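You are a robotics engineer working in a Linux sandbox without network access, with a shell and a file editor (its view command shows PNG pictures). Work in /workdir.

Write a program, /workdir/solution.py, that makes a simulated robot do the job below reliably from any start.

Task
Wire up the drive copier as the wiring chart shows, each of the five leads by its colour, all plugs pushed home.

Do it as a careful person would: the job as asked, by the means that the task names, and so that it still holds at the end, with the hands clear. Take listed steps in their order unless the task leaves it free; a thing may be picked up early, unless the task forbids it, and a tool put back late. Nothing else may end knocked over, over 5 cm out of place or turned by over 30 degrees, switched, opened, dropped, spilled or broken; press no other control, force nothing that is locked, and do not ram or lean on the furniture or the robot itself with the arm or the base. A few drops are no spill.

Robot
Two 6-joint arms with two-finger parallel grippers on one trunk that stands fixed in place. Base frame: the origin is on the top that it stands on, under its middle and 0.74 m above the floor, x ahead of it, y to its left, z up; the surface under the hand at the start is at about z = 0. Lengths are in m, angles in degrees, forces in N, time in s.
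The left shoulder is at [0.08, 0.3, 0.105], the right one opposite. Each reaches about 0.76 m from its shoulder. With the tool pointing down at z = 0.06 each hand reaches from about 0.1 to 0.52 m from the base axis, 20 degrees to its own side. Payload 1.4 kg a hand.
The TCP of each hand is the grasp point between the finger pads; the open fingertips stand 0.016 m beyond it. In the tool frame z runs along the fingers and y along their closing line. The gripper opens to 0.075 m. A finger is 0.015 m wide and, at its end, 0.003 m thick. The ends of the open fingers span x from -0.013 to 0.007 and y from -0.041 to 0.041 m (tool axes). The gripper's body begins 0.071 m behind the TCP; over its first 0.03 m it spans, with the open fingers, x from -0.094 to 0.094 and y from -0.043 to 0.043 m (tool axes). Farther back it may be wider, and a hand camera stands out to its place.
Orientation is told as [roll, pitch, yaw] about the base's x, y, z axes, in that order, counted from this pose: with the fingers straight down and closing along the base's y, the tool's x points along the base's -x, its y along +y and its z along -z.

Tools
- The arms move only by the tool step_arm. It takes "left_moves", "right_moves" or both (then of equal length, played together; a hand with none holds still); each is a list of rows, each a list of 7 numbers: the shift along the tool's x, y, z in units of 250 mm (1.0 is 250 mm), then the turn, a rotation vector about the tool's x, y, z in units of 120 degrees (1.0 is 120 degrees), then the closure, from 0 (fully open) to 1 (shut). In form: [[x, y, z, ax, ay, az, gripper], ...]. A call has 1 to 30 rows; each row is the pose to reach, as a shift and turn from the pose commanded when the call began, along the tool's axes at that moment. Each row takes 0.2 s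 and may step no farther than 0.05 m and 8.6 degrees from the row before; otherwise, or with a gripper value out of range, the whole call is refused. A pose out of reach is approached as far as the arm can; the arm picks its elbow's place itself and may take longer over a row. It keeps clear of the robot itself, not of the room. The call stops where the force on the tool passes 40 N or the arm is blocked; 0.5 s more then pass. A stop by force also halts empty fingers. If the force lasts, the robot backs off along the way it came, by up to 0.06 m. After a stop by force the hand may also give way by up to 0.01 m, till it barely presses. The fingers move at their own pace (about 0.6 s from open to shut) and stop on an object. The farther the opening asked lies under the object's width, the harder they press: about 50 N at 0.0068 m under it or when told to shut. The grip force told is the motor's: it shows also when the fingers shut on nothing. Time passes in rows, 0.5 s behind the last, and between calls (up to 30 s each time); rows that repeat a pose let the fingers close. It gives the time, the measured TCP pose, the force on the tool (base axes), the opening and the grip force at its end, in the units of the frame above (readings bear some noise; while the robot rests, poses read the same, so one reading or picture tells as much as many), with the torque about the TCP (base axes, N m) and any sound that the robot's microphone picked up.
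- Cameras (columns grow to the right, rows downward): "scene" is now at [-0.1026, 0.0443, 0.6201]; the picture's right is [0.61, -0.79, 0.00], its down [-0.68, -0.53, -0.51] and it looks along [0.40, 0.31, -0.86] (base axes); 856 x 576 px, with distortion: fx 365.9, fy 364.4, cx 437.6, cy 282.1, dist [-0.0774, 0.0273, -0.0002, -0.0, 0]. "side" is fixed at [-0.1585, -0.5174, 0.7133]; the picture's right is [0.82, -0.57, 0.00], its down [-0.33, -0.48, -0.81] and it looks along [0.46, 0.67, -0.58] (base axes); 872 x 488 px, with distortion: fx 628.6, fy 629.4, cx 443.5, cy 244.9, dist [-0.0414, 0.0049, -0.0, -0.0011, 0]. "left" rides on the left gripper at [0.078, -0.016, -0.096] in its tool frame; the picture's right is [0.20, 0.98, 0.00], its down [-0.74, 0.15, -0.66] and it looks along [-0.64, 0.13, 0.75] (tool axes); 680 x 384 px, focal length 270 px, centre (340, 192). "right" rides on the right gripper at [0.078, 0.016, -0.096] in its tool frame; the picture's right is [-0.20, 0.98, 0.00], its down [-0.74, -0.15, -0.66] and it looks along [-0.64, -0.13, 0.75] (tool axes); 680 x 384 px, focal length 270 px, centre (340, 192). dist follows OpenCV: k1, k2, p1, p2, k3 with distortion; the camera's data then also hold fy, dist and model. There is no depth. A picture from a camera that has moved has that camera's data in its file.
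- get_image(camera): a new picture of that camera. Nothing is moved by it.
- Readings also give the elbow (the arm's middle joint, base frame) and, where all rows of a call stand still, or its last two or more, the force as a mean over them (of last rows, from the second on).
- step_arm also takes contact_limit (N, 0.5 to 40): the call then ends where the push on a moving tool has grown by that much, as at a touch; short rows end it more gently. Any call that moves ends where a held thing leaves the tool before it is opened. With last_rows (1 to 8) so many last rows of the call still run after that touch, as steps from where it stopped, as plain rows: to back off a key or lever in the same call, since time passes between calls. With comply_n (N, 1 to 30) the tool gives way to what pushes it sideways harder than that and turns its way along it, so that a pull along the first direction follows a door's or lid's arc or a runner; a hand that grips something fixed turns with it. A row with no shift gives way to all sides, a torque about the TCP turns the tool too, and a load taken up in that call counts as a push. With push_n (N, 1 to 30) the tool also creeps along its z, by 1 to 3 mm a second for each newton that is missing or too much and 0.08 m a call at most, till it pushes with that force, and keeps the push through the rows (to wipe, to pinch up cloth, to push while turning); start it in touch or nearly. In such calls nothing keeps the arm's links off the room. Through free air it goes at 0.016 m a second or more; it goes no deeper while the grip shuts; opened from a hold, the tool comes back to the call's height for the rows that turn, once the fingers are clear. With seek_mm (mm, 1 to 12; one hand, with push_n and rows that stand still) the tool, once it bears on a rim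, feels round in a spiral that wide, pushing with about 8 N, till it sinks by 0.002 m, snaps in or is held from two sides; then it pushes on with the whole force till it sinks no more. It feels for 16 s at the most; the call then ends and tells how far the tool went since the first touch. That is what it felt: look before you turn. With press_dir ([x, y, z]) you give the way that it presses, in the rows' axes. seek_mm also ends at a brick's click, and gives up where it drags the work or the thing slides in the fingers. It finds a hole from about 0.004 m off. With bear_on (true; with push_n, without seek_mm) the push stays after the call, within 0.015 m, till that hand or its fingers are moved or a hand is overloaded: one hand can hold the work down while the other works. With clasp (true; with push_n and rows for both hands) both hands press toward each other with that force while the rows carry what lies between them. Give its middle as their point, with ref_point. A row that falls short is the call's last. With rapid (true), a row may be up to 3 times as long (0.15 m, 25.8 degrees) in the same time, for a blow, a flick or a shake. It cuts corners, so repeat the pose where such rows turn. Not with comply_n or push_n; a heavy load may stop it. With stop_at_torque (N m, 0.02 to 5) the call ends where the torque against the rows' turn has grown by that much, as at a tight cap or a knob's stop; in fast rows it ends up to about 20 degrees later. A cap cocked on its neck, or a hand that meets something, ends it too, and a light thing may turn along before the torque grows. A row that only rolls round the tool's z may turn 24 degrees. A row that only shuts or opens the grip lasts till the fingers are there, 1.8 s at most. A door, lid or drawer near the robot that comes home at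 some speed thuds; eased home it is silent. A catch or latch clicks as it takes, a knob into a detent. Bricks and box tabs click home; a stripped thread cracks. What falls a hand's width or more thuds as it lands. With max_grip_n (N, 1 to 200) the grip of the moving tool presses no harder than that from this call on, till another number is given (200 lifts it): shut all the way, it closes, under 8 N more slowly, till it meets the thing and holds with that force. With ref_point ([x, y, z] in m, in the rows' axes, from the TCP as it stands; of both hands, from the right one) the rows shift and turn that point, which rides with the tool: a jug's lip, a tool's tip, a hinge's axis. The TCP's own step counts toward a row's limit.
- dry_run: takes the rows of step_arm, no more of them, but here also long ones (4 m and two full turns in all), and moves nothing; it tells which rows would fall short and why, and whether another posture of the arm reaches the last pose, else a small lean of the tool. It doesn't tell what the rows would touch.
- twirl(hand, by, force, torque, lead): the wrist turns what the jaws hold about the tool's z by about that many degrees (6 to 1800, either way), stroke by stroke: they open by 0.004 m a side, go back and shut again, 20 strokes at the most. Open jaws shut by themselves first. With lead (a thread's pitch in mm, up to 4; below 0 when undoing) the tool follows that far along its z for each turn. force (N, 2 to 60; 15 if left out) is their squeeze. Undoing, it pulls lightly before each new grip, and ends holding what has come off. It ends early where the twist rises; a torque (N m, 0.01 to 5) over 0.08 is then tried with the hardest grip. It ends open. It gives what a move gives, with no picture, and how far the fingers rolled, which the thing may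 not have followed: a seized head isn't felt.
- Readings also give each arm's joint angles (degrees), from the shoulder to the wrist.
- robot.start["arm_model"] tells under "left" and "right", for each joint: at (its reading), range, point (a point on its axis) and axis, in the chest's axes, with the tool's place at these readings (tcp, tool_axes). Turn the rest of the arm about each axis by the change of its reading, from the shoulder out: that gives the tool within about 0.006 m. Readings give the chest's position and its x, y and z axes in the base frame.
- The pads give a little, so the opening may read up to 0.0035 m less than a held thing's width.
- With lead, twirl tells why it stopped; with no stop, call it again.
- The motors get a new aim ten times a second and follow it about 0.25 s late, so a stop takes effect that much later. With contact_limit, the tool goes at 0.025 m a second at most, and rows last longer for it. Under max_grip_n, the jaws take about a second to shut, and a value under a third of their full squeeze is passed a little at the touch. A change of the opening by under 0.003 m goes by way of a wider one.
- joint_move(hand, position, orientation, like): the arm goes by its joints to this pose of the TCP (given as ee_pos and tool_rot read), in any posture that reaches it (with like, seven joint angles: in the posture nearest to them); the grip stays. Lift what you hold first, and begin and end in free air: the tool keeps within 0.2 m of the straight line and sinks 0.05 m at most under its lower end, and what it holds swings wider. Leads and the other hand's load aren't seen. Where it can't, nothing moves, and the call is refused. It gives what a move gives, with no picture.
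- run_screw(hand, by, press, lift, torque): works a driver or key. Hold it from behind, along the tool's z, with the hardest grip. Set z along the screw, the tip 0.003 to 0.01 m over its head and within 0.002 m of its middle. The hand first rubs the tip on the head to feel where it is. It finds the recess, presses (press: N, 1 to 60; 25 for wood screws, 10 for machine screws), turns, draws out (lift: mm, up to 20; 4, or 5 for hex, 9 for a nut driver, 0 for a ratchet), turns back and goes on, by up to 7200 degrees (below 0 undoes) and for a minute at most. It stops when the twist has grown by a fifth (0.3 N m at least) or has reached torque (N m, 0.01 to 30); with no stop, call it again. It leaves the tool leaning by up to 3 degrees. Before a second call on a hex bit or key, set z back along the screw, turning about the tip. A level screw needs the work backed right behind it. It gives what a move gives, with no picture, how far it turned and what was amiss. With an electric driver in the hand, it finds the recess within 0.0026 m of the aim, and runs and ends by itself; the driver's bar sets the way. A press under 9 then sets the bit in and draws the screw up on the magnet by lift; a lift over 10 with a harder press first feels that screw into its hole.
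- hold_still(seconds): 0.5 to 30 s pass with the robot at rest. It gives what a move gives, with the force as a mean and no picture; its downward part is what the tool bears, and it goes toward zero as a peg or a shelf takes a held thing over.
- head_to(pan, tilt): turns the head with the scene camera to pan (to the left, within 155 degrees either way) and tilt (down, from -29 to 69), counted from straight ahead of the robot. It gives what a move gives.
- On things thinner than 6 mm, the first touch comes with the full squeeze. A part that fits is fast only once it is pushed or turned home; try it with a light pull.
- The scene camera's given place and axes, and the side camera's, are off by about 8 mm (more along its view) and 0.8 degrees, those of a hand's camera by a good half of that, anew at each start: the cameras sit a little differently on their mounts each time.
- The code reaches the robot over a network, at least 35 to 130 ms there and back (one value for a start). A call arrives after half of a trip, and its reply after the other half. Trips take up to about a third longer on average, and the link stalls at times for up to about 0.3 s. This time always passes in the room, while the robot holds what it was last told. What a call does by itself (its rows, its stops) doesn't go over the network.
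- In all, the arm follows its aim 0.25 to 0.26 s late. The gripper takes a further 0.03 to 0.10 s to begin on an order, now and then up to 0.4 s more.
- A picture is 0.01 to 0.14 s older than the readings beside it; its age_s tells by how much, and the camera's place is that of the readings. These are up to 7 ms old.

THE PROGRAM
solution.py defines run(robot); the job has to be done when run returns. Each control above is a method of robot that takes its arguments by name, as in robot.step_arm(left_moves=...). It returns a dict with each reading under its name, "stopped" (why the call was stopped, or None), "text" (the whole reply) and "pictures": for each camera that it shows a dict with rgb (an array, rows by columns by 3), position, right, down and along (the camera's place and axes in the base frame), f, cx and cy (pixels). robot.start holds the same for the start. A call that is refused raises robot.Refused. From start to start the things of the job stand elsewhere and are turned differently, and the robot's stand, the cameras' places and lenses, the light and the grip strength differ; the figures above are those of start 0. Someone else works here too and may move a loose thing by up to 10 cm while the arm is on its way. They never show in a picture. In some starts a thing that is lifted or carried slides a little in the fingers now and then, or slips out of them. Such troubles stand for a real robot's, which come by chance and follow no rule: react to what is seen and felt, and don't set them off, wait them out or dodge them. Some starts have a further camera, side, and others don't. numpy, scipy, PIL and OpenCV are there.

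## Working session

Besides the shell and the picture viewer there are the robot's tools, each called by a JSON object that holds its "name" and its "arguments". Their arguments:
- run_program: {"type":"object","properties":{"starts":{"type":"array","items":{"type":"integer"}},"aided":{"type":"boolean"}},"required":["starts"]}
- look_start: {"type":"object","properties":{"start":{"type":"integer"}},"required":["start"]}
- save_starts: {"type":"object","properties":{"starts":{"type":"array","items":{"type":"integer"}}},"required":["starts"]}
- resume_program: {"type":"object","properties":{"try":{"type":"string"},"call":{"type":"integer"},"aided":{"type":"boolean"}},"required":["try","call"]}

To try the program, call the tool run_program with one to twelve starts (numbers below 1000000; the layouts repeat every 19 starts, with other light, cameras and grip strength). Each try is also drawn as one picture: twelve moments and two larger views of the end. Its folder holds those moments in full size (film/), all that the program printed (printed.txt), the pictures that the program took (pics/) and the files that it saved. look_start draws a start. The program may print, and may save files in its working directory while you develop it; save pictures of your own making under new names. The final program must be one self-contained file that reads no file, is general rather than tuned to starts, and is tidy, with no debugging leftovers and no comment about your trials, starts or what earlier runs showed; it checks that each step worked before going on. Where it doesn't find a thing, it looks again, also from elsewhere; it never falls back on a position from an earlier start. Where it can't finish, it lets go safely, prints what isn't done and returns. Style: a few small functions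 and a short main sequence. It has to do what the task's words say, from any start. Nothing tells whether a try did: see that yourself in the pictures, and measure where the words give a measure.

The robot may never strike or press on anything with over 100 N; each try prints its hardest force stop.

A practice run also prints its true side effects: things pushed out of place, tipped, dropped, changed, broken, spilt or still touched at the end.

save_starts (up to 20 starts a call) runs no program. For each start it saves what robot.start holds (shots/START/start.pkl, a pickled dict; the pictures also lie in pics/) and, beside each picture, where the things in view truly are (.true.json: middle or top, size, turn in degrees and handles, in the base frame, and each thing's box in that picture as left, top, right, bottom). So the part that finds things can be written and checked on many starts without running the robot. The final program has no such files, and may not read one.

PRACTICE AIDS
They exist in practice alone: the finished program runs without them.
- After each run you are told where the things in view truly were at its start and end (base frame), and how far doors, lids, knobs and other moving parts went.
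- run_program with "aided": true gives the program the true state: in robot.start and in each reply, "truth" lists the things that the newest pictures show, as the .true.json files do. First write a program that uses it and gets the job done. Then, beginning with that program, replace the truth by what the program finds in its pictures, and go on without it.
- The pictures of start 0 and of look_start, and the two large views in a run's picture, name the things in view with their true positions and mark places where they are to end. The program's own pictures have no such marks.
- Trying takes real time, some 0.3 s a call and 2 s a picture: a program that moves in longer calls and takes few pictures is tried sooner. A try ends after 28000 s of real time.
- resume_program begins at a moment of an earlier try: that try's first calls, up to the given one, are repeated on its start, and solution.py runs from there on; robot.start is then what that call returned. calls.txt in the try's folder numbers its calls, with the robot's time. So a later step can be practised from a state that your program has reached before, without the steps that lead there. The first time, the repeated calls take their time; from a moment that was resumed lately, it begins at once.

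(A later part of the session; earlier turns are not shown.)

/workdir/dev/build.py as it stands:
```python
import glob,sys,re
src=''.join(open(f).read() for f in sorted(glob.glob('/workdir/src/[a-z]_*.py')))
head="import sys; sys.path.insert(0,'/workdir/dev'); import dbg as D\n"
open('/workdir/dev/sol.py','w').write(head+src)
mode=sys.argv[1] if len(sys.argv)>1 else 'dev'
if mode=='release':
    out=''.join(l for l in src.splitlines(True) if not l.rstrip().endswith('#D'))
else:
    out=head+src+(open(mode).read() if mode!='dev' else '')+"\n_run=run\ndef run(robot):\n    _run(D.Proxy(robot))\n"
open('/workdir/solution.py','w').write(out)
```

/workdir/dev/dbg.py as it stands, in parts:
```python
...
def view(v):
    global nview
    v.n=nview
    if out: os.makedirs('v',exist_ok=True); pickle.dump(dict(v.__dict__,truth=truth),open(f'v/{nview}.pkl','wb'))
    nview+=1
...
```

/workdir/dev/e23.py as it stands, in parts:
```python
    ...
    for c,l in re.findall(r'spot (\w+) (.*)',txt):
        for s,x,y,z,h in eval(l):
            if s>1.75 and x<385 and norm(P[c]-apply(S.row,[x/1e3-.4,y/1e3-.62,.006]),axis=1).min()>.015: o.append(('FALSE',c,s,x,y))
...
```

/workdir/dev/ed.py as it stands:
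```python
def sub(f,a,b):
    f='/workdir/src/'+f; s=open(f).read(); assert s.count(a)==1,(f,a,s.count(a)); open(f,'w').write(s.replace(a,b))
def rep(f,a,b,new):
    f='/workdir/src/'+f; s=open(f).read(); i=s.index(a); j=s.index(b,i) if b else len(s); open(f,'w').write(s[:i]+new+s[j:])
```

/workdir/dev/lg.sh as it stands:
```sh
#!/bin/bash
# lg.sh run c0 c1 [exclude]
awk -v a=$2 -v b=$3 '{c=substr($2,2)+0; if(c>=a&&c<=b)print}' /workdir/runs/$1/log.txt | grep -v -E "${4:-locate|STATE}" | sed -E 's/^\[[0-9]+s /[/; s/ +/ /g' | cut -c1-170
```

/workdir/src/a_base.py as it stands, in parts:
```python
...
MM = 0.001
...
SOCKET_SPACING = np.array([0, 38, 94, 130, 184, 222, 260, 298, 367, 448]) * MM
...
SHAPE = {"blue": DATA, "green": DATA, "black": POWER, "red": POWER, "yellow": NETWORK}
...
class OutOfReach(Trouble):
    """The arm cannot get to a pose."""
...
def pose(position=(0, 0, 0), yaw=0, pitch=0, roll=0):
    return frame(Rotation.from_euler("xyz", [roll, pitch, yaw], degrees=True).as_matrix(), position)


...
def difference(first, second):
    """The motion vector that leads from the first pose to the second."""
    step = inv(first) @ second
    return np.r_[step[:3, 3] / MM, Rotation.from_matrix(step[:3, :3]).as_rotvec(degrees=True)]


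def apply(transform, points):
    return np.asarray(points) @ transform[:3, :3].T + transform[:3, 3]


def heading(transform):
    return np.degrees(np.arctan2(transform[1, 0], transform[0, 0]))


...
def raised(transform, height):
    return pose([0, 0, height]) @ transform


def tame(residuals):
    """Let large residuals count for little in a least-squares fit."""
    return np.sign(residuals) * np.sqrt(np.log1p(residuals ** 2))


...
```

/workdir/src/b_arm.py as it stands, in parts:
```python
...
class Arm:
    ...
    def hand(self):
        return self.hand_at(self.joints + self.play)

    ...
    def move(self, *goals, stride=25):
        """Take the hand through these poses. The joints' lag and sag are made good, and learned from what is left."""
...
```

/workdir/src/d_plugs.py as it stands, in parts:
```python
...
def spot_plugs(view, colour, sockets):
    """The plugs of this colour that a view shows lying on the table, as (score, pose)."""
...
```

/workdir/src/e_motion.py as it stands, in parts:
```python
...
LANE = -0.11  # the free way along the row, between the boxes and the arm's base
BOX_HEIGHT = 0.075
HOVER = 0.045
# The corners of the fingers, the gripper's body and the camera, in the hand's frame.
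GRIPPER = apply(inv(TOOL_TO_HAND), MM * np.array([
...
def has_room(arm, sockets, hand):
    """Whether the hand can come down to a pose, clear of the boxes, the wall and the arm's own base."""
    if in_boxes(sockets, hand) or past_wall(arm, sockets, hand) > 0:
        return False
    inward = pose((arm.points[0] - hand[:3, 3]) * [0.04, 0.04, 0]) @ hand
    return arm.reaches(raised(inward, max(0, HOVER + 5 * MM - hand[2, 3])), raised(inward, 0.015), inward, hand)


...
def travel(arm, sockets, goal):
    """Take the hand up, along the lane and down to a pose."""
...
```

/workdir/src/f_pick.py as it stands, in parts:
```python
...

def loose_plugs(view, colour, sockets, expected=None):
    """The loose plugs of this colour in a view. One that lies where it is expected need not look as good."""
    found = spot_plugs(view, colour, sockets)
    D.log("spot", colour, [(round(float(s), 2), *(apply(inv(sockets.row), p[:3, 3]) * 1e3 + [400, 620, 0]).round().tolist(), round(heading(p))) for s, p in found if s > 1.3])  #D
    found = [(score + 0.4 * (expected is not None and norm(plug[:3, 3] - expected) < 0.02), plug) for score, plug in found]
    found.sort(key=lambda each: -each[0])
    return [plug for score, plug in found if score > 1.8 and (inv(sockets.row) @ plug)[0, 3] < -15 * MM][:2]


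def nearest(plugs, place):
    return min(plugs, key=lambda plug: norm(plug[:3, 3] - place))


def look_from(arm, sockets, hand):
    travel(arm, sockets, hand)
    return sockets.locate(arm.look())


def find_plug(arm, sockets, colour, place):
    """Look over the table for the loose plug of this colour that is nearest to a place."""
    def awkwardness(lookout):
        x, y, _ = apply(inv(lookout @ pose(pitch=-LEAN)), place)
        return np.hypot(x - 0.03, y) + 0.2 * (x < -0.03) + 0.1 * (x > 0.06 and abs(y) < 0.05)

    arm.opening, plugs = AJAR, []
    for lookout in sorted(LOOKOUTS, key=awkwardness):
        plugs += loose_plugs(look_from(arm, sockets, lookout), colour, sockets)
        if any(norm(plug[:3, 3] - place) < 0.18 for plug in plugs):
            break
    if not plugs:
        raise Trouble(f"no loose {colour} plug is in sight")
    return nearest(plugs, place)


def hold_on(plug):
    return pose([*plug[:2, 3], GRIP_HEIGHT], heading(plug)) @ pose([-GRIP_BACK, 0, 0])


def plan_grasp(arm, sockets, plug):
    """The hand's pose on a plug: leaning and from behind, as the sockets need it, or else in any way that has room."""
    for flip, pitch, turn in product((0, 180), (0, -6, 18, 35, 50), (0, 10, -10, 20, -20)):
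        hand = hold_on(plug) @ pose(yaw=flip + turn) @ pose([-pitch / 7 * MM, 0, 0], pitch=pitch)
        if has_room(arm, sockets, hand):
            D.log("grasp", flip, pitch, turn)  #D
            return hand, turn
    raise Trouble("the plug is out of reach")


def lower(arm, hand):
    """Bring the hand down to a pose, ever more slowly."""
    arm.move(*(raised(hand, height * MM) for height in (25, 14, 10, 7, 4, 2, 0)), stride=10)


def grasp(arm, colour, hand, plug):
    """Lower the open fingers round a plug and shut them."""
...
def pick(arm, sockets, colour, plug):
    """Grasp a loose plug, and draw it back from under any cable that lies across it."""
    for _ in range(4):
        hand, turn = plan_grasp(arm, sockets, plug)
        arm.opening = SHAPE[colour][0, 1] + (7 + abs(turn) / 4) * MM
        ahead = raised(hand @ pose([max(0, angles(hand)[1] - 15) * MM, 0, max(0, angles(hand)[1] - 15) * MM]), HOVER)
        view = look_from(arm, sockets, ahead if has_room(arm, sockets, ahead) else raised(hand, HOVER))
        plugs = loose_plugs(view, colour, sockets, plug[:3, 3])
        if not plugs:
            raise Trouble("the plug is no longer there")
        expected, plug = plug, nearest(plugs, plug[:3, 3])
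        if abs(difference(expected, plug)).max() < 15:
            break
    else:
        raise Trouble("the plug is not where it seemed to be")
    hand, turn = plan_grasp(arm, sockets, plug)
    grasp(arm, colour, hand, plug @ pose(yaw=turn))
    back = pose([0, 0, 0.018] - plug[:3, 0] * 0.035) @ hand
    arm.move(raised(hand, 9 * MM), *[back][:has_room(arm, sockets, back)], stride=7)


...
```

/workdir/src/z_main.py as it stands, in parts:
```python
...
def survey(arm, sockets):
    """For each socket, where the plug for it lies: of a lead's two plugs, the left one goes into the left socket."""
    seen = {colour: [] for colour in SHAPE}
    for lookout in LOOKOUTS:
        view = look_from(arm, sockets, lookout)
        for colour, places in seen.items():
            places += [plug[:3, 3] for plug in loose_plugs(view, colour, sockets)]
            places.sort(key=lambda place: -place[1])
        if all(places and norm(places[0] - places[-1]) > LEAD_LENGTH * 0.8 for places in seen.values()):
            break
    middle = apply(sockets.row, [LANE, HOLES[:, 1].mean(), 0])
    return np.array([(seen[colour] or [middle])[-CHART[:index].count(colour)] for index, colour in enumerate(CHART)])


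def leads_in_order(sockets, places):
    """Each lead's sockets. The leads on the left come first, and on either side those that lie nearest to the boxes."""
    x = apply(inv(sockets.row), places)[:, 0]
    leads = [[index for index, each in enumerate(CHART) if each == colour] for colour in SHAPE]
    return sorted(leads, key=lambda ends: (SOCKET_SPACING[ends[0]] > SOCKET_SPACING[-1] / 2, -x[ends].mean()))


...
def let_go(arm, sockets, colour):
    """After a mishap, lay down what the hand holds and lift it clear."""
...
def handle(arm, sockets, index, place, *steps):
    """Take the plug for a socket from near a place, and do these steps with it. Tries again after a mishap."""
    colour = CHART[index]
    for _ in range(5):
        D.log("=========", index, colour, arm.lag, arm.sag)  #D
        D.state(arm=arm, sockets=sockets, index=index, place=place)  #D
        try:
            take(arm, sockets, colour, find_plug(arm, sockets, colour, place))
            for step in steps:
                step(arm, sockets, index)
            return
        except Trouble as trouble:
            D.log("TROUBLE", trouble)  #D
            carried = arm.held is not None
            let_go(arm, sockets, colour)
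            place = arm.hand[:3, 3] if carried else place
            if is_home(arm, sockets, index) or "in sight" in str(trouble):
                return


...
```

```bash
cd /workdir/dev; sed -i 's/for s,x,y,z,h in/for s,x,y,*_ in/' e23.py; python3 e23.py | tr -d "'"
```

```text
0 019_start19 4 (bla, 0.0, blu, 0.03, [0.8, 0.51])
0 026_start38 4 (bla, 0.0, blu, 0.13, [0.8, 0.51])
1 026_start39 4 (FALSE, black, 1.79, 89.0, 215.0) (bla, 0.02, blu, 0.61, [0.7, 0.27])
1 026_start20 4 (FALSE, black, 1.79, 89.0, 215.0) (bla, 0.0, blu, 0.62, [0.7, 0.27])
1 025_start20 4 (FALSE, black, 1.78, 89.0, 216.0) (bla, 0.0, blu, 0.52, [0.7, 0.27])
2 027_start40 4 (yel, 0.0, red, 0.79, [0.53, 0.72])
2 025_start21 4 (yel, 0.0, red, 0.84, [0.53, 0.72])
3 027_start41 3
4 027_start42 4 (yel, 0.69, red, 0.01, [0.32, 0.54])
4 /024_start4 4 (yel, 0.78, red, 0.01, [0.32, 0.54])
4 /025_start4 4 (yel, 0.66, red, 0.0, [0.32, 0.54])
5 026_start43 5 (yel, 0.82, red, 0.0, [0.25, 0.44])
5 025_start24 4 (FALSE, yellow, 1.78, 325.0, 374.0) (FALSE, yellow, 1.78, 325.0, 374.0) (yel, 0.82, red, 0.0, [0.25, 0.44])
7 027_start45 5
8 019_start27 4 (FALSE, black, 1.78, 89.0, 216.0) (bla, 0.0, blu, 0.93, [0.68, 0.69])
8 026_start46 4 (FALSE, black, 1.81, 88.0, 217.0) (bla, 0.0, blu, 0.91, [0.68, 0.69])
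9 /024_start9 4 (bla, 0.0, blu, 0.81, [0.43, 0.17]) (red, 0.89, gre, 0.83, [0.54, 0.3])
9 027_start47 4 (bla, 0.0, blu, 0.81, [0.43, 0.17]) (red, 0.91, gre, 0.85, [0.54, 0.3])
10 026_start29 7
11 027_start49 4 (bla, 0.0, gre, 0.1, [0.94, 0.59])
11 019_start30 4 (bla, 0.0, gre, 0.17, [0.94, 0.59])
11 023_start30 4 (bla, 0.0, gre, 0.11, [0.94, 0.59])
13 019_start32 4 (FALSE, black, 1.76, 88.0, 217.0) (FALSE, blue, 2.33, 205.0, 640.0)
13 023_start32 4 (FALSE, black, 1.77, 88.0, 217.0) (FALSE, blue, 2.31, 205.0, 641.0)
14 027_start52 6 (bla, 0.0, gre, 0.81, [0.51, 0.19]) (yel, 0.87, red, 0.14, [0.45, 0.65])
14 019_start33 4 (bla, 0.45, gre, 0.87, [0.51, 0.19]) (yel, 0.85, red, 0.29, [0.45, 0.65])
14 023_start33 4 (bla, 0.43, gre, 0.83, [0.51, 0.19]) (yel, 0.87, red, 0.2, [0.45, 0.65])
15 025_start15 4 (FALSE, black, 1.85, 88.0, 217.0)
15 024_start15 4 (FALSE, black, 1.84, 89.0, 216.0)
15 027_start53 4 (FALSE, black, 1.82, 88.0, 216.0)
17 023_start36 4 (bla, 0.0, blu, 0.87, [0.6, 0.17])
17 019_start36 4 (bla, 0.0, blu, 0.85, [0.6, 0.17])
17 027_start55 4 (FALSE, black, 1.79, 87.0, 216.0) (FALSE, black, 2.09, 171.0, 633.0)
```

```bash
cd /workdir/dev; cp ../src_bak2/d_plugs.py ../src/d_plugs.py; python3 - <<'E'
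from ed import *
sub('z_main.py','''    return sorted(leads, key=lambda ends: (SOCKET_SPACING[ends[0]] > SOCKET_SPACING[-1] / 2, -x[ends].mean()))
''','''    leads.sort(key=lambda ends: (SOCKET_SPACING[ends[0]] > SOCKET_SPACING[-1] / 2, -x[ends].mean()))
    if cross(places[leads[1]], places[leads[2]]):  # the inner one could drag the outer one in among the plugged leads
        leads[1], leads[2] = leads[2], leads[1]
    return leads
''')
sub('a_base.py','''def tame(''','''def cross(first, second):
    """Whether two lines on the table, each given by its ends, cross."""
    (a, b), (c, d) = first[:, :2], second[:, :2]
    return np.all(abs(np.linalg.lstsq(np.c_[b - a, c - d], c - a, rcond=None)[0] - 0.5) < 0.5)


def tame(''')
sub('z_main.py','''            carried = arm.held is not None
            let_go(arm, sockets, colour)
            place = arm.hand[:3, 3] if carried else place
''','''            at_plug = arm.held is not None or arm.hand[2, 3] < HOVER + 0.02
            let_go(arm, sockets, colour)
            place = arm.hand[:3, 3] if at_plug else place
''')
rep('f_pick.py','def loose_plugs','def nearest','''def loose_plugs(arm, sockets, view, colour, expected=None):
    """The loose plugs of this colour in a view. One that lies where it is expected need not look as good."""
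    found = spot_plugs(view, colour, sockets)
    D.log("spot", colour, [(round(float(s), 2), *(apply(inv(sockets.row), p[:3, 3]) * 1e3 + [400, 620, 0]).round().tolist(), round(heading(p))) for s, p in found if s > 1.3])  #D
    found = [(score + 0.4 * (expected is not None and norm(plug[:3, 3] - expected) < 0.02), plug) for score, plug in found
             if (inv(sockets.row) @ plug)[0, 3] < -15 * MM and norm(plug[:2, 3] - arm.points[0, :2]) > ARM_FOOT]
    return [plug for score, plug in sorted(found, key=lambda each: -each[0])[:2] if score > 1.8]


''')
sub('f_pick.py','loose_plugs(look_from(arm, sockets, lookout), colour, sockets)','loose_plugs(arm, sockets, look_from(arm, sockets, lookout), colour)')
sub('f_pick.py','loose_plugs(view, colour, sockets, plug[:3, 3])','loose_plugs(arm, sockets, view, colour, plug[:3, 3])')
sub('z_main.py','loose_plugs(view, colour, sockets)','loose_plugs(arm, sockets, view, colour)')
sub('e_motion.py','BOX_HEIGHT = 0.075\n','BOX_HEIGHT = 0.075\nARM_FOOT = 0.105  # the radius of the plate that the arm stands on\n')
E
python3 build.py; grep -n "OutOfReach\|out of reach" ../src/*.py | cut -c1-140
```

```text
../src/a_base.py:33:class OutOfReach(Trouble):
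../src/b_arm.py:119:            if self.reply["stopped"] or "out of reach" in self.reply["text"]:
../src/b_arm.py:121:                raise Trouble(self.reply["stopped"]) if self.reply["stopped"] else OutOfReach("the arm fell short")
../src/b_arm.py:137:            raise OutOfReach("a pose is out of reach")
../src/b_arm.py:151:            raise OutOfReach("the socket is out of reach")
../src/e_motion.py:71:        with suppress(OutOfReach):
../src/e_motion.py:79:    raise OutOfReach("there is no way to a pose")
../src/f_pick.py:57:    raise Trouble("the plug is out of reach")
```

{"name": "run_program", "arguments": {"starts": [58,77,57,65,47,74], "aided": true}}

```text
start 58: the program ran to its end; ended at 603 s after 529 calls; force stops 0; side effects: none; picture: runs/028_start58/film.png
truly, at the start (base frame, m): yellow network lead middle [0.334, 0.394, 0.003]; yellow network plug middle [0.333, 0.592, 0.007], turned 0.0 degrees; yellow network plug middle [0.336, 0.196, 0.007], turned -179.0 degrees; red power lead middle [0.293, 0.448, 0.003]; red power plug middle [0.294, 0.646, 0.006], turned -1.0 degrees; red power plug middle [0.29, 0.251, 0.006], turned 179.0 degrees; green data lead middle [0.261, 0.326, 0.003]; green data plug middle [0.253, 0.523, 0.005], turned 3.0 degrees; green data plug middle [0.27, 0.129, 0.005], turned -177.0 degrees; black power lead middle [0.194, 0.44, 0.003]; black power plug middle [0.237, 0.632, 0.006], turned -12.0 degrees; black power plug middle [0.148, 0.248, 0.006], turned 171.0 degrees; blue data lead middle [0.179, 0.276, 0.004]; blue data plug middle [0.161, 0.469, 0.005], turned -8.0 degrees; blue data plug middle [0.211, 0.082, 0.005], turned -175.0 degrees; knurled board screw middle [0.336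, -0.272, 0.02], turned -90.0 degrees
truly, at the end (base frame, m): yellow network lead middle [0.286, 0.249, 0.013]; yellow network plug middle [0.388, 0.321, 0.026], turned -90.0 degrees; yellow network plug middle [0.388, 0.171, 0.026], turned -90.0 degrees; red power lead middle [0.285, 0.438, 0.012]; red power plug middle [0.385, 0.489, 0.026], turned -90.0 degrees; red power plug middle [0.385, 0.435, 0.026], turned -90.0 degrees; green data lead middle [0.281, 0.303, 0.013]; green data plug middle [0.385, 0.359, 0.026], turned -90.0 degrees; green data plug middle [0.385, 0.252, 0.026], turned -90.0 degrees; black power lead middle [0.251, 0.462, 0.009]; black power plug middle [0.385, 0.581, 0.026], turned -90.0 degrees; black power plug middle [0.161, 0.288, 0.006], turned 156.0 degrees; blue data lead middle [0.294, 0.506, 0.016]; blue data plug middle [0.385, 0.618, 0.026], turned -88.0 degrees; blue data plug middle [0.385, 0.397, 0.026], turned -90.0 degrees; knurled board screw middle [0.336, -0.272, 0.02], turned -90.0 degrees
Not done: the black plug is not home in socket 3 from the left.

start 77: the program ran to its end; ended at 639 s after 535 calls; force stops 0; side effects: none; picture: runs/028_start77/film.png
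truly, at the start (base frame, m): yellow network lead middle [0.334, 0.394, 0.003]; yellow network plug middle [0.333, 0.592, 0.007], turned 0.0 degrees; yellow network plug middle [0.336, 0.196, 0.007], turned -179.0 degrees; red power lead middle [0.293, 0.448, 0.003]; red power plug middle [0.294, 0.646, 0.006], turned -1.0 degrees; red power plug middle [0.29, 0.251, 0.006], turned 179.0 degrees; green data lead middle [0.261, 0.326, 0.003]; green data plug middle [0.253, 0.523, 0.005], turned 3.0 degrees; green data plug middle [0.27, 0.129, 0.005], turned -177.0 degrees; black power lead middle [0.194, 0.44, 0.003]; black power plug middle [0.237, 0.632, 0.006], turned -12.0 degrees; black power plug middle [0.148, 0.248, 0.006], turned 171.0 degrees; blue data lead middle [0.179, 0.276, 0.004]; blue data plug middle [0.161, 0.469, 0.005], turned -8.0 degrees; blue data plug middle [0.211, 0.082, 0.005], turned -175.0 degrees; knurled board screw middle [0.336, -0.272, 0.02], turned -90.0 degrees
truly, at the end (base frame, m): yellow network lead middle [0.286, 0.248, 0.012]; yellow network plug middle [0.388, 0.321, 0.026], turned -90.0 degrees; yellow network plug middle [0.388, 0.171, 0.026], turned -90.0 degrees; red power lead middle [0.284, 0.441, 0.012]; red power plug middle [0.385, 0.489, 0.026], turned -90.0 degrees; red power plug middle [0.385, 0.435, 0.026], turned -90.0 degrees; green data lead middle [0.281, 0.303, 0.013]; green data plug middle [0.385, 0.359, 0.026], turned -90.0 degrees; green data plug middle [0.385, 0.252, 0.026], turned -90.0 degrees; black power lead middle [0.251, 0.462, 0.01]; black power plug middle [0.385, 0.581, 0.026], turned -90.0 degrees; black power plug middle [0.161, 0.288, 0.006], turned 157.0 degrees; blue data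 lead middle [0.294, 0.505, 0.016]; blue data plug middle [0.385, 0.397, 0.026], turned -90.0 degrees; knurled board screw middle [0.336, -0.272, 0.02], turned -90.0 degrees; new board middle [0.366, -0.22, 0.021], turned -90.0 degrees
Not done: the black plug is not home in socket 3 from the left.

start 57: the program ran to its end; ended at 478 s after 391 calls; force stops 0; side effects: none; picture: runs/028_start57/film.png
truly, at the start (base frame, m): yellow network lead middle [0.327, 0.345, 0.003]; yellow network plug middle [0.312, 0.542, 0.007], turned 5.0 degrees; yellow network plug middle [0.343, 0.147, 0.007], turned -175.0 degrees; red power lead middle [0.332, 0.455, 0.003]; red power plug middle [0.317, 0.652, 0.006], turned 4.0 degrees; red power plug middle [0.345, 0.258, 0.006], turned -176.0 degrees; green data lead middle [0.246, 0.27, 0.003]; green data plug middle [0.282, 0.463, 0.005], turned -18.0 degrees; green data plug middle [0.239, 0.074, 0.005], turned 180.0 degrees; black power lead middle [0.213, 0.428, 0.004]; black power plug middle [0.235, 0.624, 0.006], turned -3.0 degrees; black power plug middle [0.176, 0.235, 0.006], turned 168.0 degrees; blue data lead middle [0.188, 0.318, 0.003]; blue data plug middle [0.179, 0.515, 0.005], turned 2.0 degrees; blue data plug middle [0.196, 0.121, 0.005], turned -178.0 degrees; knurled board screw middle [0.336, -0.272, 0.02], turned -90.0 degrees
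truly, at the end (base frame, m): yellow network lead middle [0.286, 0.248, 0.013]; yellow network plug middle [0.388, 0.321, 0.026], turned -90.0 degrees; yellow network plug middle [0.388, 0.171, 0.026], turned -90.0 degrees; red power lead middle [0.281, 0.477, 0.012]; red power plug middle [0.385, 0.488, 0.026], turned -88.0 degrees; red power plug middle [0.385, 0.435, 0.026], turned -90.0 degrees; green data lead middle [0.281, 0.304, 0.013]; green data plug middle [0.385, 0.359, 0.026], turned -90.0 degrees; green data plug middle [0.385, 0.252, 0.025], turned -90.0 degrees; black power lead middle [0.296, 0.521, 0.014]; black power plug middle [0.385, 0.581, 0.026], turned -90.0 degrees; black power plug middle [0.385, 0.525, 0.026], turned -90.0 degrees; blue data lead middle [0.297, 0.497, 0.015]; blue data plug middle [0.385, 0.618, 0.026], turned -88.0 degrees; blue data plug middle [0.385, 0.397, 0.026], turned -90.0 degrees; knurled board screw middle [0.336, -0.272, 0.02], turned -90.0 degrees

start 65: the program ran to its end; ended at 467 s after 452 calls; force stops 0; side effects: none; picture: runs/028_start65/film.png
truly, at the start (base frame, m): yellow network lead middle [0.328, 0.301, 0.003]; yellow network plug middle [0.313, 0.498, 0.007], turned 4.0 degrees; yellow network plug middle [0.343, 0.103, 0.007], turned -176.0 degrees; red power lead middle [0.346, 0.43, 0.003]; red power plug middle [0.333, 0.627, 0.006], turned 3.0 degrees; red power plug middle [0.357, 0.233, 0.006], turned -177.0 degrees; green data lead middle [0.24, 0.268, 0.003]; green data plug middle [0.24, 0.465, 0.005], turned -1.0 degrees; green data plug middle [0.243, 0.071, 0.005], turned -179.0 degrees; black power lead middle [0.189, 0.45, 0.004]; black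 power plug middle [0.169, 0.646, 0.006], turned 5.0 degrees; black power plug middle [0.204, 0.254, 0.006], turned -179.0 degrees; blue data lead middle [0.216, 0.449, 0.003]; blue data plug middle [0.271, 0.638, 0.005], turned -18.0 degrees; blue data plug middle [0.158, 0.261, 0.005], turned 164.0 degrees; knurled board screw middle [0.336, -0.272, 0.02], turned -90.0 degrees
truly, at the end (base frame, m): yellow network lead middle [0.286, 0.247, 0.012]; yellow network plug middle [0.388, 0.321, 0.026], turned -90.0 degrees; yellow network plug middle [0.388, 0.171, 0.026], turned -90.0 degrees; red power lead middle [0.29, 0.43, 0.012]; red power plug middle [0.385, 0.489, 0.026], turned -90.0 degrees; red power plug middle [0.385, 0.435, 0.026], turned -90.0 degrees; green data lead middle [0.281, 0.304, 0.013]; green data plug middle [0.385, 0.359, 0.026], turned -90.0 degrees; green data plug middle [0.385, 0.252, 0.026], turned -90.0 degrees; black power lead middle [0.28, 0.55, 0.013]; black power plug middle [0.385, 0.581, 0.026], turned -90.0 degrees; black power plug middle [0.385, 0.525, 0.026], turned -90.0 degrees; blue data lead middle [0.294, 0.505, 0.012]; blue data plug middle [0.385, 0.618, 0.026], turned -88.0 degrees; blue data plug middle [0.385, 0.397, 0.025], turned -90.0 degrees; knurled board screw middle [0.336, -0.272, 0.02], turned -90.0 degrees

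start 47: the program ran to its end; ended at 453 s after 402 calls; force stops 0; side effects: none; picture: runs/028_start47/film.png
truly, at the start (base frame, m): yellow network lead middle [0.354, 0.456, 0.003]; yellow network plug middle [0.35, 0.654, 0.007], turned 1.0 degrees; yellow network plug middle [0.358, 0.258, 0.007], turned -179.0 degrees; red power lead middle [0.306, 0.382, 0.003]; red power plug middle [0.315, 0.579, 0.006], turned -1.0 degrees; red power plug middle [0.305, 0.185, 0.006], turned 179.0 degrees; green data lead middle [0.299, 0.29, 0.004]; green data plug middle [0.335, 0.482, 0.005], turned -3.0 degrees; green data plug middle [0.251, 0.1, 0.005], turned 171.0 degrees; black power lead middle [0.188, 0.442, 0.003]; black power plug middle [0.144, 0.635, 0.006], turned 13.0 degrees; black power plug middle [0.232, 0.25, 0.006], turned -167.0 degrees; blue data lead middle [0.172, 0.343, 0.003]; blue data plug middle [0.187, 0.539, 0.005], turned -5.0 degrees; blue data plug middle [0.156, 0.146, 0.005], turned 175.0 degrees; knurled board screw middle [0.336, -0.272, 0.02], turned -90.0 degrees
truly, at the end (base frame, m): yellow network lead middle [0.286, 0.249, 0.013]; yellow network plug middle [0.388, 0.321, 0.026], turned -90.0 degrees; yellow network plug middle [0.388, 0.171, 0.026], turned -90.0 degrees; red power lead middle [0.293, 0.427, 0.01]; red power plug middle [0.385, 0.489, 0.026], turned -90.0 degrees; red power plug middle [0.385, 0.435, 0.026], turned -89.0 degrees; green data lead middle [0.281, 0.304, 0.012]; green data plug middle [0.385, 0.359, 0.025], turned -90.0 degrees; green data plug middle [0.385, 0.252, 0.026], turned -90.0 degrees; black power lead middle [0.28, 0.557, 0.013]; black power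 plug middle [0.385, 0.581, 0.026], turned -90.0 degrees; black power plug middle [0.385, 0.525, 0.026], turned -90.0 degrees; blue data lead middle [0.295, 0.506, 0.012]; blue data plug middle [0.385, 0.619, 0.026], turned -88.0 degrees; blue data plug middle [0.385, 0.397, 0.026], turned -90.0 degrees; knurled board screw middle [0.336, -0.272, 0.02], turned -90.0 degrees

start 74: the program ran to its end; ended at 420 s after 370 calls; force stops 0; side effects: none; picture: runs/028_start74/film.png
truly, at the start (base frame, m): yellow network lead middle [0.348, 0.416, 0.003]; yellow network plug middle [0.345, 0.614, 0.007], turned 1.0 degrees; yellow network plug middle [0.35, 0.218, 0.007], turned -179.0 degrees; red power lead middle [0.333, 0.323, 0.003]; red power plug middle [0.315, 0.519, 0.006], turned 9.0 degrees; red power plug middle [0.333, 0.126, 0.006], turned 179.0 degrees; green data lead middle [0.233, 0.366, 0.003]; green data plug middle [0.243, 0.562, 0.005], turned -3.0 degrees; green data plug middle [0.224, 0.169, 0.005], turned 176.0 degrees; black power lead middle [0.193, 0.435, 0.003]; black power plug middle [0.17, 0.631, 0.006], turned 7.0 degrees; black power plug middle [0.217, 0.24, 0.006], turned -173.0 degrees; blue data lead middle [0.168, 0.27, 0.003]; blue data plug middle [0.211, 0.462, 0.005], turned -15.0 degrees; blue data plug middle [0.134, 0.076, 0.005], turned 170.0 degrees; knurled board screw middle [0.336, -0.272, 0.02], turned -90.0 degrees
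truly, at the end (base frame, m): yellow network lead middle [0.286, 0.247, 0.012]; yellow network plug middle [0.388, 0.321, 0.026], turned -90.0 degrees; yellow network plug middle [0.388, 0.171, 0.026], turned -90.0 degrees; red power lead middle [0.284, 0.441, 0.012]; red power plug middle [0.385, 0.489, 0.025], turned -90.0 degrees; red power plug middle [0.385, 0.435, 0.026], turned -90.0 degrees; green data lead middle [0.281, 0.304, 0.012]; green data plug middle [0.385, 0.359, 0.026], turned -90.0 degrees; green data plug middle [0.385, 0.252, 0.026], turned -90.0 degrees; black power lead middle [0.283, 0.537, 0.013]; black power plug middle [0.385, 0.581, 0.026], turned -90.0 degrees; black power plug middle [0.385, 0.525, 0.026], turned -90.0 degrees; blue data lead middle [0.295, 0.506, 0.014]; blue data plug middle [0.385, 0.619, 0.026], turned -89.0 degrees; blue data plug middle [0.385, 0.397, 0.026], turned -90.0 degrees; knurled board screw middle [0.336, -0.272, 0.02], turned -90.0 degrees
```

```bash
cd /workdir && python3 dev/sum.py '028*'
```

```text
028_start47 449s c400  |3:GaaapH |4:GapH |5:GaapapH |0:GapH |1:GapH |2:GapH |8:GD |9:GapH |7:GaaapH |6:GapH |8:GapH [0,0,0,0,0,0,0,0,0,0]
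028_start57 474s c389  |3:GapH |4:GaapH |5:GapH |0:GaaaphpapH |1:GaapH |2:GaapaaapH |8:GD |9:GaapH |7:GaapH |6:GapH |8:GapH [0,0,0,0,0,0,0,0,0,0]
028_start58 599s c527  |3:GapH |4:GaapH |1:GapH |2:! |5:GapH |0:GapH |8:GD |9:GaapH |7:GapH |6:GaapH |8:GapH |2:! |2:! [0,0,'out',0,0,0,0,0,0,0]
   2 c174 v53 no loose black plug is in sight
   2 c428 v115 no loose black plug is in sight
   2 c494 v137 no loose black plug is in sight
   >> Not done: the black plug is not home in socket 3 from the left.
028_start65 464s c450  |3:GapH |4:GaapH |1:GaphpapH |2:GapH |0:GapH |5:! |5:GDGapH |8:GD |9:GaapH |7:GapH |6:GaapH |8:GapH [0,0,0,0,0,0,0,0,0,0]
   5 c221 v52 the plug is out of reach
028_start74 416s c368  |3:GapH |4:GapH |5:GaapH |0:GapH |1:GapH |2:GapH |8:GD |9:GapH |7:GapH |6:GaapH |8:GapH [0,0,0,0,0,0,0,0,0,0]
   c288 v70 NOTE berth 0.015
028_start77 635s c533  |3:GapH |4:GaaapapH |1:GaaapH |2:! |5:GapH |0:GapH |8:GD |9:GapH |7:GapH |6:GapH |8:GapH |2:! |2:! [0,0,'out',0,0,0,0,0,0,0]
   2 c183 v55 no loose black plug is in sight
   2 c434 v116 no loose black plug is in sight
   2 c500 v138 no loose black plug is in sight
   >> Not done: the black plug is not home in socket 3 from the left.
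```

```bash
cd /workdir; dev/lg.sh 028_start65 165 275 'locate|STATE|inspect|held|appr|press' | head -24; sed -n '/^180 /,/^221 /p' runs/028_start65/replies.txt | grep dry | sed -E 's/None//g; s/ +/ /g; s/dry_run.*short: //; s/the arm would meet the robot.s//' | cut -c1-130 | tail -14;  grep -h "\] grasp [^0]\|\] grasp 0 [^0]" runs/02[678]*/log.txt | awk '{print $5,$6,$7}' | sort | uniq -c
```

```text
[c172 v48] hold [-1.1 -0.1 1.48 0. 1.04 0. ] (348,619,26|-88,90,h12) (164,308,5|164,90,h10)
[c177 v50] !! ['heard: snap']
[c177 v50] pushed 18 True [6.61 0.03 0.77]
[c179 v50] ========= 5 blue [0.26 0.53 0.52 0.41 0.42 0.32] [-0.03 -0.12 -0.01 -0.07 -0.05 0.04]
[c182 v51] spot blue [(2.33, 168.0, 322.0, 5.0, -110)]
[c183 v51] grasp 0 18 20
[c187 v52] spot blue [(2.39, 168.0, 320.0, 5.0, -109)]
[c221 v52] TROUBLE the plug is out of reach
[c224 v53] ========= 5 blue [0.26 0.53 0.52 0.41 0.42 0.32] [-0.03 -0.12 -0.01 -0.07 -0.05 0.04]
[c227 v54] spot blue [(2.34, 168.0, 322.0, 5.0, -110)]
[c228 v54] grasp 0 18 20
[c232 v55] spot blue [(2.4, 168.0, 320.0, 5.0, -110)]
[c241 v55] grasp 0 50 20
[c245 v55] at [-2.15 -0.36 2.26 -0.24 -0.25 -0.06] (385,618,26|-88,91,h12) (168,321,5|160,90,h10)
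[c246 v55] gripped 0.7
[c254 v56] set down [269.56 281.6 6. ] -73.938 16.3592
[c260 v56] grasp 0 0 0
[c264 v57] spot blue [(2.32, 268.0, 287.0, 5.0, -81)]
[c265 v57] grasp 0 0 0
[c266 v57] at [ 1.01 0.28 -0.1 0.1 -0.05 0.01] (385,618,26|-88,91,h11) (268,287,5|-172,90,h10)
[c267 v57] gripped 1.2
[c275 v59] hold [-0.65 -0.12 0.41 0. -5.59 0. ] (385,618,26|-88,91,h11) (350,398,25|-91,99,h17)
208 218.5 row 1, 2, 3, 4, 5, 6, 7 (row 1:  body; short by 0.018 m and 24.0 degrees; no clear posture reaches the last pose from he
209 218.5 row 1, 2, 3, 4, 5, 6, 7 (row 1:  body; short by 0.012 m and 18.0 degrees; no clear posture reaches the last pose from he
210 218.5 row 1, 2, 3, 4, 5, 6, 7 (row 1:  body; short by 0.022 m and 28.0 degrees; no clear posture reaches the last pose from he
211 218.5 row 1, 2, 3, 4, 5, 6, 7 (row 1:  body; short by 0.009 m and 13.0 degrees; another posture of the arm reaches the last po
212 218.5 row 1, 2, 3, 4, 5, 6, 7 (row 1:  body; short by 0.009 m and 15.0 degrees; another posture of the arm reaches the last po
213 218.5 row 1, 2, 3, 4, 5, 6, 7 (row 1:  body; short by 0.012 m and 19.0 degrees; another posture of the arm reaches the last po
214 218.5 row 1, 2, 3, 4, 5, 6, 7 (row 1:  body; short by 0.005 m and 9.0 degrees; another posture of the arm reaches the last pos
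215 218.5 row 1, 2, 3, 4, 5, 6, 7 (row 1:  body; short by 0.015 m and 24.0 degrees; another posture of the arm reaches the last po
216 218.5 row 2, 3, 4, 5, 6, 7 (row 2:  body; short by 0.009 m and 35.0 degrees; another posture of the arm reaches the last pose)
217 218.5 row 1, 2, 3, 4, 5, 6, 7 (row 1:  body; short by 0.003 m and 6.0 degrees; another posture of the arm reaches the last pos
218 218.5 row 1, 2, 3, 4, 5, 6, 7 (row 1:  body; short by 0.008 m and 14.0 degrees; another posture of the arm reaches the last po
219 218.5 row 3, 4, 5, 6, 7 (row 3:  body; short by 0.01 m and 37.0 degrees; another posture of the arm reaches the last pose)"]
220 218.5 row 1, 2, 3, 4, 5, 6, 7 (row 1:  body; short by 0.012 m and 21.0 degrees; another posture of the arm reaches the last po
221 218.5 row 3, 4, 5, 6, 7 (row 3:  body; short by 0.007 m and 29.0 degrees; another posture of the arm reaches the last pose)"]
      1 0 18 -10
      3 0 18 -20
      6 0 18 0
      5 0 18 10
      2 0 18 20
      1 0 35 10
      3 0 50 20
      2 180 0 -10
      4 180 35 -20
```

```bash
cd /workdir/dev; python3 - <<'E'
from ed import *
sub('e_motion.py','ARM_FOOT = 0.105  # the radius of the plate that the arm stands on','ARM_FOOT = np.array([0.05, 0.11])  # how far the plate that the arm stands on extends from its axis')
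sub('f_pick.py','norm(plug[:2, 3] - arm.points[0, :2]) > ARM_FOOT]','any(abs(plug[:2, 3] - arm.points[0, :2]) > ARM_FOOT)]')
rep('f_pick.py','def plan_grasp','def lower','''def plan_grasp(arm, sockets, plug):
    """The hand's pose on a plug: leaning and from behind, as the sockets need it, or else in any way that has room.
    Also gives the plug's pose once the shutting fingers have turned it square to them."""
    for flip, roll, pitch, turn in product((0, 180), (0, -12, 12), (0, -6, 18, 35, 50), (0, 10, -10, 20, -20)):
        skew = pose([0, 0, abs(roll) / 15 * MM], turn, roll=roll)
        hand = hold_on(plug) @ skew @ pose(yaw=flip) @ pose([-pitch / 7 * MM, 0, 0], pitch=pitch)
        if has_room(arm, sockets, hand):
            D.log("grasp", flip, pitch, turn, roll)  #D
            return hand, plug @ skew
    raise OutOfReach("the plug is out of reach")


''')
sub('f_pick.py','''        hand, turn = plan_grasp(arm, sockets, plug)
        arm.opening = SHAPE[colour][0, 1] + (7 + abs(turn) / 4) * MM
''','''        hand, squared = plan_grasp(arm, sockets, plug)
        arm.opening = SHAPE[colour][0, 1] + (7 + norm(difference(plug, squared)) / 4) * MM
''')
sub('f_pick.py','''    hand, turn = plan_grasp(arm, sockets, plug)
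    grasp(arm, colour, hand, plug @ pose(yaw=turn))
    back = pose([0, 0, 0.018] - plug[:3, 0] * 0.035) @ hand
    arm.move(raised(hand, 9 * MM), *[back][:has_room(arm, sockets, back)], stride=7)
''','''    hand, squared = plan_grasp(arm, sockets, plug)
    if norm(difference(arm.hand, hand)[3:]) > 25:
        travel(arm, sockets, raised(hand, HOVER))
    grasp(arm, colour, hand, squared)
    way = [raised(hand, 9 * MM), pose([0, 0, 0.018] - plug[:3, 0] * 0.035) @ hand]
    arm.move(*(way if has_room(arm, sockets, way[1]) else way[:1]), stride=7)
''')
E
python3 build.py
```

```text
(no output)
```

{"name": "run_program", "arguments": {"starts": [58,77,65,61], "aided": true}}

```text
start 58: the program ran to its end; ended at 436 s after 430 calls; force stops 0; side effects: none; picture: runs/029_start58/film.png
truly, at the start (base frame, m): yellow network lead middle [0.334, 0.394, 0.003]; yellow network plug middle [0.333, 0.592, 0.007], turned 0.0 degrees; yellow network plug middle [0.336, 0.196, 0.007], turned -179.0 degrees; red power lead middle [0.293, 0.448, 0.003]; red power plug middle [0.294, 0.646, 0.006], turned -1.0 degrees; red power plug middle [0.29, 0.251, 0.006], turned 179.0 degrees; green data lead middle [0.261, 0.326, 0.003]; green data plug middle [0.253, 0.523, 0.005], turned 3.0 degrees; green data plug middle [0.27, 0.129, 0.005], turned -177.0 degrees; black power lead middle [0.194, 0.44, 0.003]; black power plug middle [0.237, 0.632, 0.006], turned -12.0 degrees; black power plug middle [0.148, 0.248, 0.006], turned 171.0 degrees; blue data lead middle [0.179, 0.276, 0.004]; blue data plug middle [0.161, 0.469, 0.005], turned -8.0 degrees; blue data plug middle [0.211, 0.082, 0.005], turned -175.0 degrees; knurled board screw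 middle [0.336, -0.272, 0.02], turned -90.0 degrees
truly, at the end (base frame, m): yellow network lead middle [0.286, 0.247, 0.013]; yellow network plug middle [0.388, 0.321, 0.026], turned -90.0 degrees; yellow network plug middle [0.388, 0.171, 0.026], turned -90.0 degrees; red power lead middle [0.282, 0.447, 0.012]; red power plug middle [0.385, 0.489, 0.026], turned -90.0 degrees; red power plug middle [0.385, 0.435, 0.026], turned -90.0 degrees; green data lead middle [0.281, 0.303, 0.013]; green data plug middle [0.385, 0.359, 0.026], turned -90.0 degrees; green data plug middle [0.385, 0.252, 0.026], turned -90.0 degrees; black power lead middle [0.28, 0.553, 0.013]; black power plug middle [0.385, 0.581, 0.026], turned -90.0 degrees; black power plug middle [0.385, 0.525, 0.026], turned -90.0 degrees; blue data lead middle [0.294, 0.507, 0.014]; blue data plug middle [0.385, 0.618, 0.026], turned -88.0 degrees; blue data plug middle [0.385, 0.397, 0.026], turned -90.0 degrees; knurled board screw middle [0.336, -0.272, 0.02], turned -90.0 degrees

start 77: the program ran to its end; ended at 471 s after 436 calls; force stops 0; side effects: none; picture: runs/029_start77/film.png
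truly, at the start (base frame, m): yellow network lead middle [0.334, 0.394, 0.003]; yellow network plug middle [0.333, 0.592, 0.007], turned 0.0 degrees; yellow network plug middle [0.336, 0.196, 0.007], turned -179.0 degrees; red power lead middle [0.293, 0.448, 0.003]; red power plug middle [0.294, 0.646, 0.006], turned -1.0 degrees; red power plug middle [0.29, 0.251, 0.006], turned 179.0 degrees; green data lead middle [0.261, 0.326, 0.003]; green data plug middle [0.253, 0.523, 0.005], turned 3.0 degrees; green data plug middle [0.27, 0.129, 0.005], turned -177.0 degrees; black power lead middle [0.194, 0.44, 0.003]; black power plug middle [0.237, 0.632, 0.006], turned -12.0 degrees; black power plug middle [0.148, 0.248, 0.006], turned 171.0 degrees; blue data lead middle [0.179, 0.276, 0.004]; blue data plug middle [0.161, 0.469, 0.005], turned -8.0 degrees; blue data plug middle [0.211, 0.082, 0.005], turned -175.0 degrees; knurled board screw middle [0.336, -0.272, 0.02], turned -90.0 degrees
truly, at the end (base frame, m): yellow network lead middle [0.286, 0.247, 0.013]; yellow network plug middle [0.388, 0.321, 0.026], turned -90.0 degrees; yellow network plug middle [0.388, 0.171, 0.026], turned -90.0 degrees; red power lead middle [0.282, 0.446, 0.012]; red power plug middle [0.385, 0.489, 0.026], turned -90.0 degrees; red power plug middle [0.385, 0.435, 0.026], turned -90.0 degrees; green data lead middle [0.281, 0.303, 0.013]; green data plug middle [0.385, 0.359, 0.026], turned -90.0 degrees; green data plug middle [0.385, 0.252, 0.026], turned -90.0 degrees; black power lead middle [0.28, 0.554, 0.013]; black power plug middle [0.385, 0.581, 0.026], turned -90.0 degrees; black power plug middle [0.385, 0.525, 0.026], turned -90.0 degrees; blue data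 lead middle [0.294, 0.507, 0.014]; blue data plug middle [0.385, 0.397, 0.026], turned -90.0 degrees; knurled board screw middle [0.336, -0.272, 0.02], turned -90.0 degrees; new board middle [0.366, -0.22, 0.021], turned -90.0 degrees

start 65: the program ran to its end; ended at 471 s after 460 calls; force stops 0; side effects: none; picture: runs/029_start65/film.png
truly, at the start (base frame, m): yellow network lead middle [0.328, 0.301, 0.003]; yellow network plug middle [0.313, 0.498, 0.007], turned 4.0 degrees; yellow network plug middle [0.343, 0.103, 0.007], turned -176.0 degrees; red power lead middle [0.346, 0.43, 0.003]; red power plug middle [0.333, 0.627, 0.006], turned 3.0 degrees; red power plug middle [0.357, 0.233, 0.006], turned -177.0 degrees; green data lead middle [0.24, 0.268, 0.003]; green data plug middle [0.24, 0.465, 0.005], turned -1.0 degrees; green data plug middle [0.243, 0.071, 0.005], turned -179.0 degrees; black power lead middle [0.189, 0.45, 0.004]; black power plug middle [0.169, 0.646, 0.006], turned 5.0 degrees; black power plug middle [0.204, 0.254, 0.006], turned -179.0 degrees; blue data lead middle [0.216, 0.449, 0.003]; blue data plug middle [0.271, 0.638, 0.005], turned -18.0 degrees; blue data plug middle [0.158, 0.261, 0.005], turned 164.0 degrees; knurled board screw middle [0.336, -0.272, 0.02], turned -90.0 degrees
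truly, at the end (base frame, m): yellow network lead middle [0.286, 0.249, 0.013]; yellow network plug middle [0.388, 0.321, 0.026], turned -90.0 degrees; yellow network plug middle [0.388, 0.171, 0.026], turned -90.0 degrees; red power lead middle [0.283, 0.444, 0.013]; red power plug middle [0.385, 0.489, 0.026], turned -90.0 degrees; red power plug middle [0.385, 0.435, 0.026], turned -90.0 degrees; green data lead middle [0.281, 0.303, 0.012]; green data plug middle [0.385, 0.359, 0.026], turned -90.0 degrees; green data plug middle [0.385, 0.252, 0.025], turned -90.0 degrees; black power lead middle [0.28, 0.547, 0.012]; black power plug middle [0.385, 0.581, 0.026], turned -90.0 degrees; black power plug middle [0.385, 0.525, 0.025], turned -90.0 degrees; blue data lead middle [0.294, 0.498, 0.011]; blue data plug middle [0.384, 0.618, 0.026], turned -86.0 degrees; blue data plug middle [0.385, 0.397, 0.026], turned -90.0 degrees; knurled board screw middle [0.336, -0.272, 0.02], turned -90.0 degrees

start 61: the program ran to its end; ended at 492 s after 411 calls; force stops 0; side effects: none; picture: runs/029_start61/film.png
truly, at the start (base frame, m): yellow network lead middle [0.338, 0.363, 0.004]; yellow network plug middle [0.316, 0.559, 0.007], turned 0.0 degrees; yellow network plug middle [0.353, 0.168, 0.007], turned -178.0 degrees; red power lead middle [0.329, 0.448, 0.003]; red power plug middle [0.36, 0.638, 0.006], turned 2.0 degrees; red power plug middle [0.301, 0.26, 0.006], turned -172.0 degrees; green data lead middle [0.255, 0.364, 0.003]; green data plug middle [0.245, 0.561, 0.005], turned 3.0 degrees; green data plug middle [0.266, 0.167, 0.005], turned -177.0 degrees; black power lead middle [0.176, 0.44, 0.003]; black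 power plug middle [0.193, 0.636, 0.006], turned -5.0 degrees; black power plug middle [0.16, 0.243, 0.006], turned 175.0 degrees; blue data lead middle [0.159, 0.325, 0.003]; blue data plug middle [0.164, 0.522, 0.005], turned 1.0 degrees; blue data plug middle [0.144, 0.129, 0.005], turned 175.0 degrees; knurled board screw middle [0.336, -0.272, 0.02], turned -90.0 degrees
truly, at the end (base frame, m): yellow network lead middle [0.286, 0.247, 0.012]; yellow network plug middle [0.388, 0.321, 0.026], turned -90.0 degrees; yellow network plug middle [0.388, 0.171, 0.026], turned -90.0 degrees; red power lead middle [0.342, 0.422, 0.011]; red power plug middle [0.385, 0.489, 0.026], turned -90.0 degrees; red power plug middle [0.385, 0.433, 0.026], turned -85.0 degrees; green data lead middle [0.281, 0.303, 0.013]; green data plug middle [0.385, 0.359, 0.026], turned -90.0 degrees; green data plug middle [0.385, 0.252, 0.026], turned -90.0 degrees; black power lead middle [0.284, 0.533, 0.012]; black power plug middle [0.385, 0.581, 0.026], turned -90.0 degrees; black power plug middle [0.385, 0.525, 0.025], turned -90.0 degrees; blue data lead middle [0.294, 0.507, 0.019]; blue data plug middle [0.384, 0.618, 0.026], turned -88.0 degrees; blue data plug middle [0.385, 0.397, 0.026], turned -90.0 degrees; knurled board screw middle [0.336, -0.272, 0.02], turned -90.0 degrees
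```

```bash
cd /workdir && python3 dev/sum.py '029*'; grep -A3 "\] grasp" runs/029*/log.txt | grep -v "grasp 0 0 0 0" | grep -A2 "\] grasp" | grep -E "grasp|gripped| at " | cut -c10-150 | head -40
```

```text
029_start58 433s c428  |3:GapH |4:GapH |5:GapH |0:GDGapH |1:GapH |2:GapH |8:GD |9:GapH |7:GapH |6:GapH |8:GapH [0,0,0,0,0,0,0,0,0,0]
029_start61 488s c409  |3:GapH |4:GaapH |1:GaapH |2:GDGapH |5:GaapH |0:GaphpaphpaphpapH |8:GD |9:GapH |7:GapH |6:GapH |8:GaapH [-1,0,0,0,0,0,0,0,0,0]
029_start65 467s c458  |3:GapH |4:GaapH |1:GaapH |2:GapH |0:GapH |5:GDGaapapH |8:GD |9:GapH |7:GaapH |6:GaapH |8:GaapH [-1,0,0,0,0,0,0,0,0,0]
029_start77 467s c434  |3:GapH |4:GapH |5:GapH |0:GDGaphpH |1:GapH |2:GapH |8:GD |9:GaapH |7:GapH |6:GapH |8:GapH [0,0,0,0,0,0,0,0,0,0]
start58/log.txt:[143s c132 v36] grasp 0 18 0 0
start58/log.txt:[145s c147 v37] grasp 0 18 0 0
start58/log.txt-[149s c148 v37] at [-0.54 -0.62 -0.17  0.26  0.1  -0.04] (156,494,5|-38,90,h10) (385,397,26|-90,91,h11)
start58/log.txt-[150s c149 v37] gripped 1.1
start58/log.txt:[222s c229 v50] grasp 0 0 20 -12
start58/log.txt:[229s c246 v51] grasp 0 0 20 -12
start58/log.txt-[235s c250 v51] at [-0.   -0.96  1.55 -0.14  0.15 -0.07] (385,581,26|-90,91,h13) (161,290,6|161,90,h12)
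start58/log.txt-[236s c251 v51] gripped 1.3
start61/log.txt:[52s c44 v18] grasp 0 0 -10 0
start61/log.txt:[56s c49 v19] grasp 0 0 -10 0
start61/log.txt-[60s c51 v19] at [-0.48 -1.46  0.23 -0.06 -0.09 -0.13] (360,638,6|2,90,h12) (301,260,6|-172,90,h12)
start61/log.txt-[61s c52 v19] gripped 1.0
start61/log.txt:[156s c128 v36] grasp 0 18 10 0
start61/log.txt:[162s c133 v37] grasp 0 18 0 0
start61/log.txt-[166s c134 v37] at [ 0.61 -0.57 -0.43 -0.37 -0.11  0.04] (385,581,25|-90,92,h13) (176,280,6|163,90,h12)
start61/log.txt-[167s c135 v37] gripped 0.8
start65/log.txt:[147s c125 v36] grasp 0 0 -10 0
start65/log.txt:[151s c170 v37] grasp 0 50 20 -12
start65/log.txt-[166s c178 v38] at [-0.98 -0.89 -0.55 -0.28  0.07 -0.08] (385,581,25|-90,92,h14) (208,269,6|174,90,h12)
start65/log.txt:[220s c223 v49] grasp 0 18 20 0
start65/log.txt:[223s c239 v50] grasp 0 18 0 -12
start65/log.txt-[229s c243 v50] at [-0.72 -0.49  1.87 -0.   -0.11 -0.09] (385,619,26|-89,91,h12) (167,323,5|162,90,h10)
start65/log.txt-[230s c244 v50] gripped 0.4
start65/log.txt:[244s c262 v52] grasp 0 0 20 0
start65/log.txt:[246s c267 v53] grasp 0 0 20 0
start65/log.txt-[248s c268 v53] at [ 0.35  0.21 -0.48  0.02 -0.21 -0.05] (384,617,26|-83,91,h11) (206,290,5|159,88,h11)
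start65/log.txt-[250s c269 v53] gripped 1.2
start77/log.txt:[150s c132 v36] grasp 0 18 0 0
start77/log.txt:[154s c147 v37] grasp 0 18 0 0
start77/log.txt-[158s c148 v37] at [-0.02  0.54 -0.63  0.17  0.15 -0.05] (156,494,5|-39,90,h10) (385,397,26|-90,90,h10)
start77/log.txt-[159s c149 v37] gripped 1.4
start77/log.txt:[242s c233 v51] grasp 0 18 0 -12
start77/log.txt:[250s c250 v52] grasp 0 0 20 -12
start77/log.txt-[259s c256 v52] at [ 0.32 -1.08  1.78 -0.14 -0.01  0.12] (385,581,26|-90,91,h13) (159,292,6|160,90,h12)
start77/log.txt-[260s c257 v52] gripped 1.2
```

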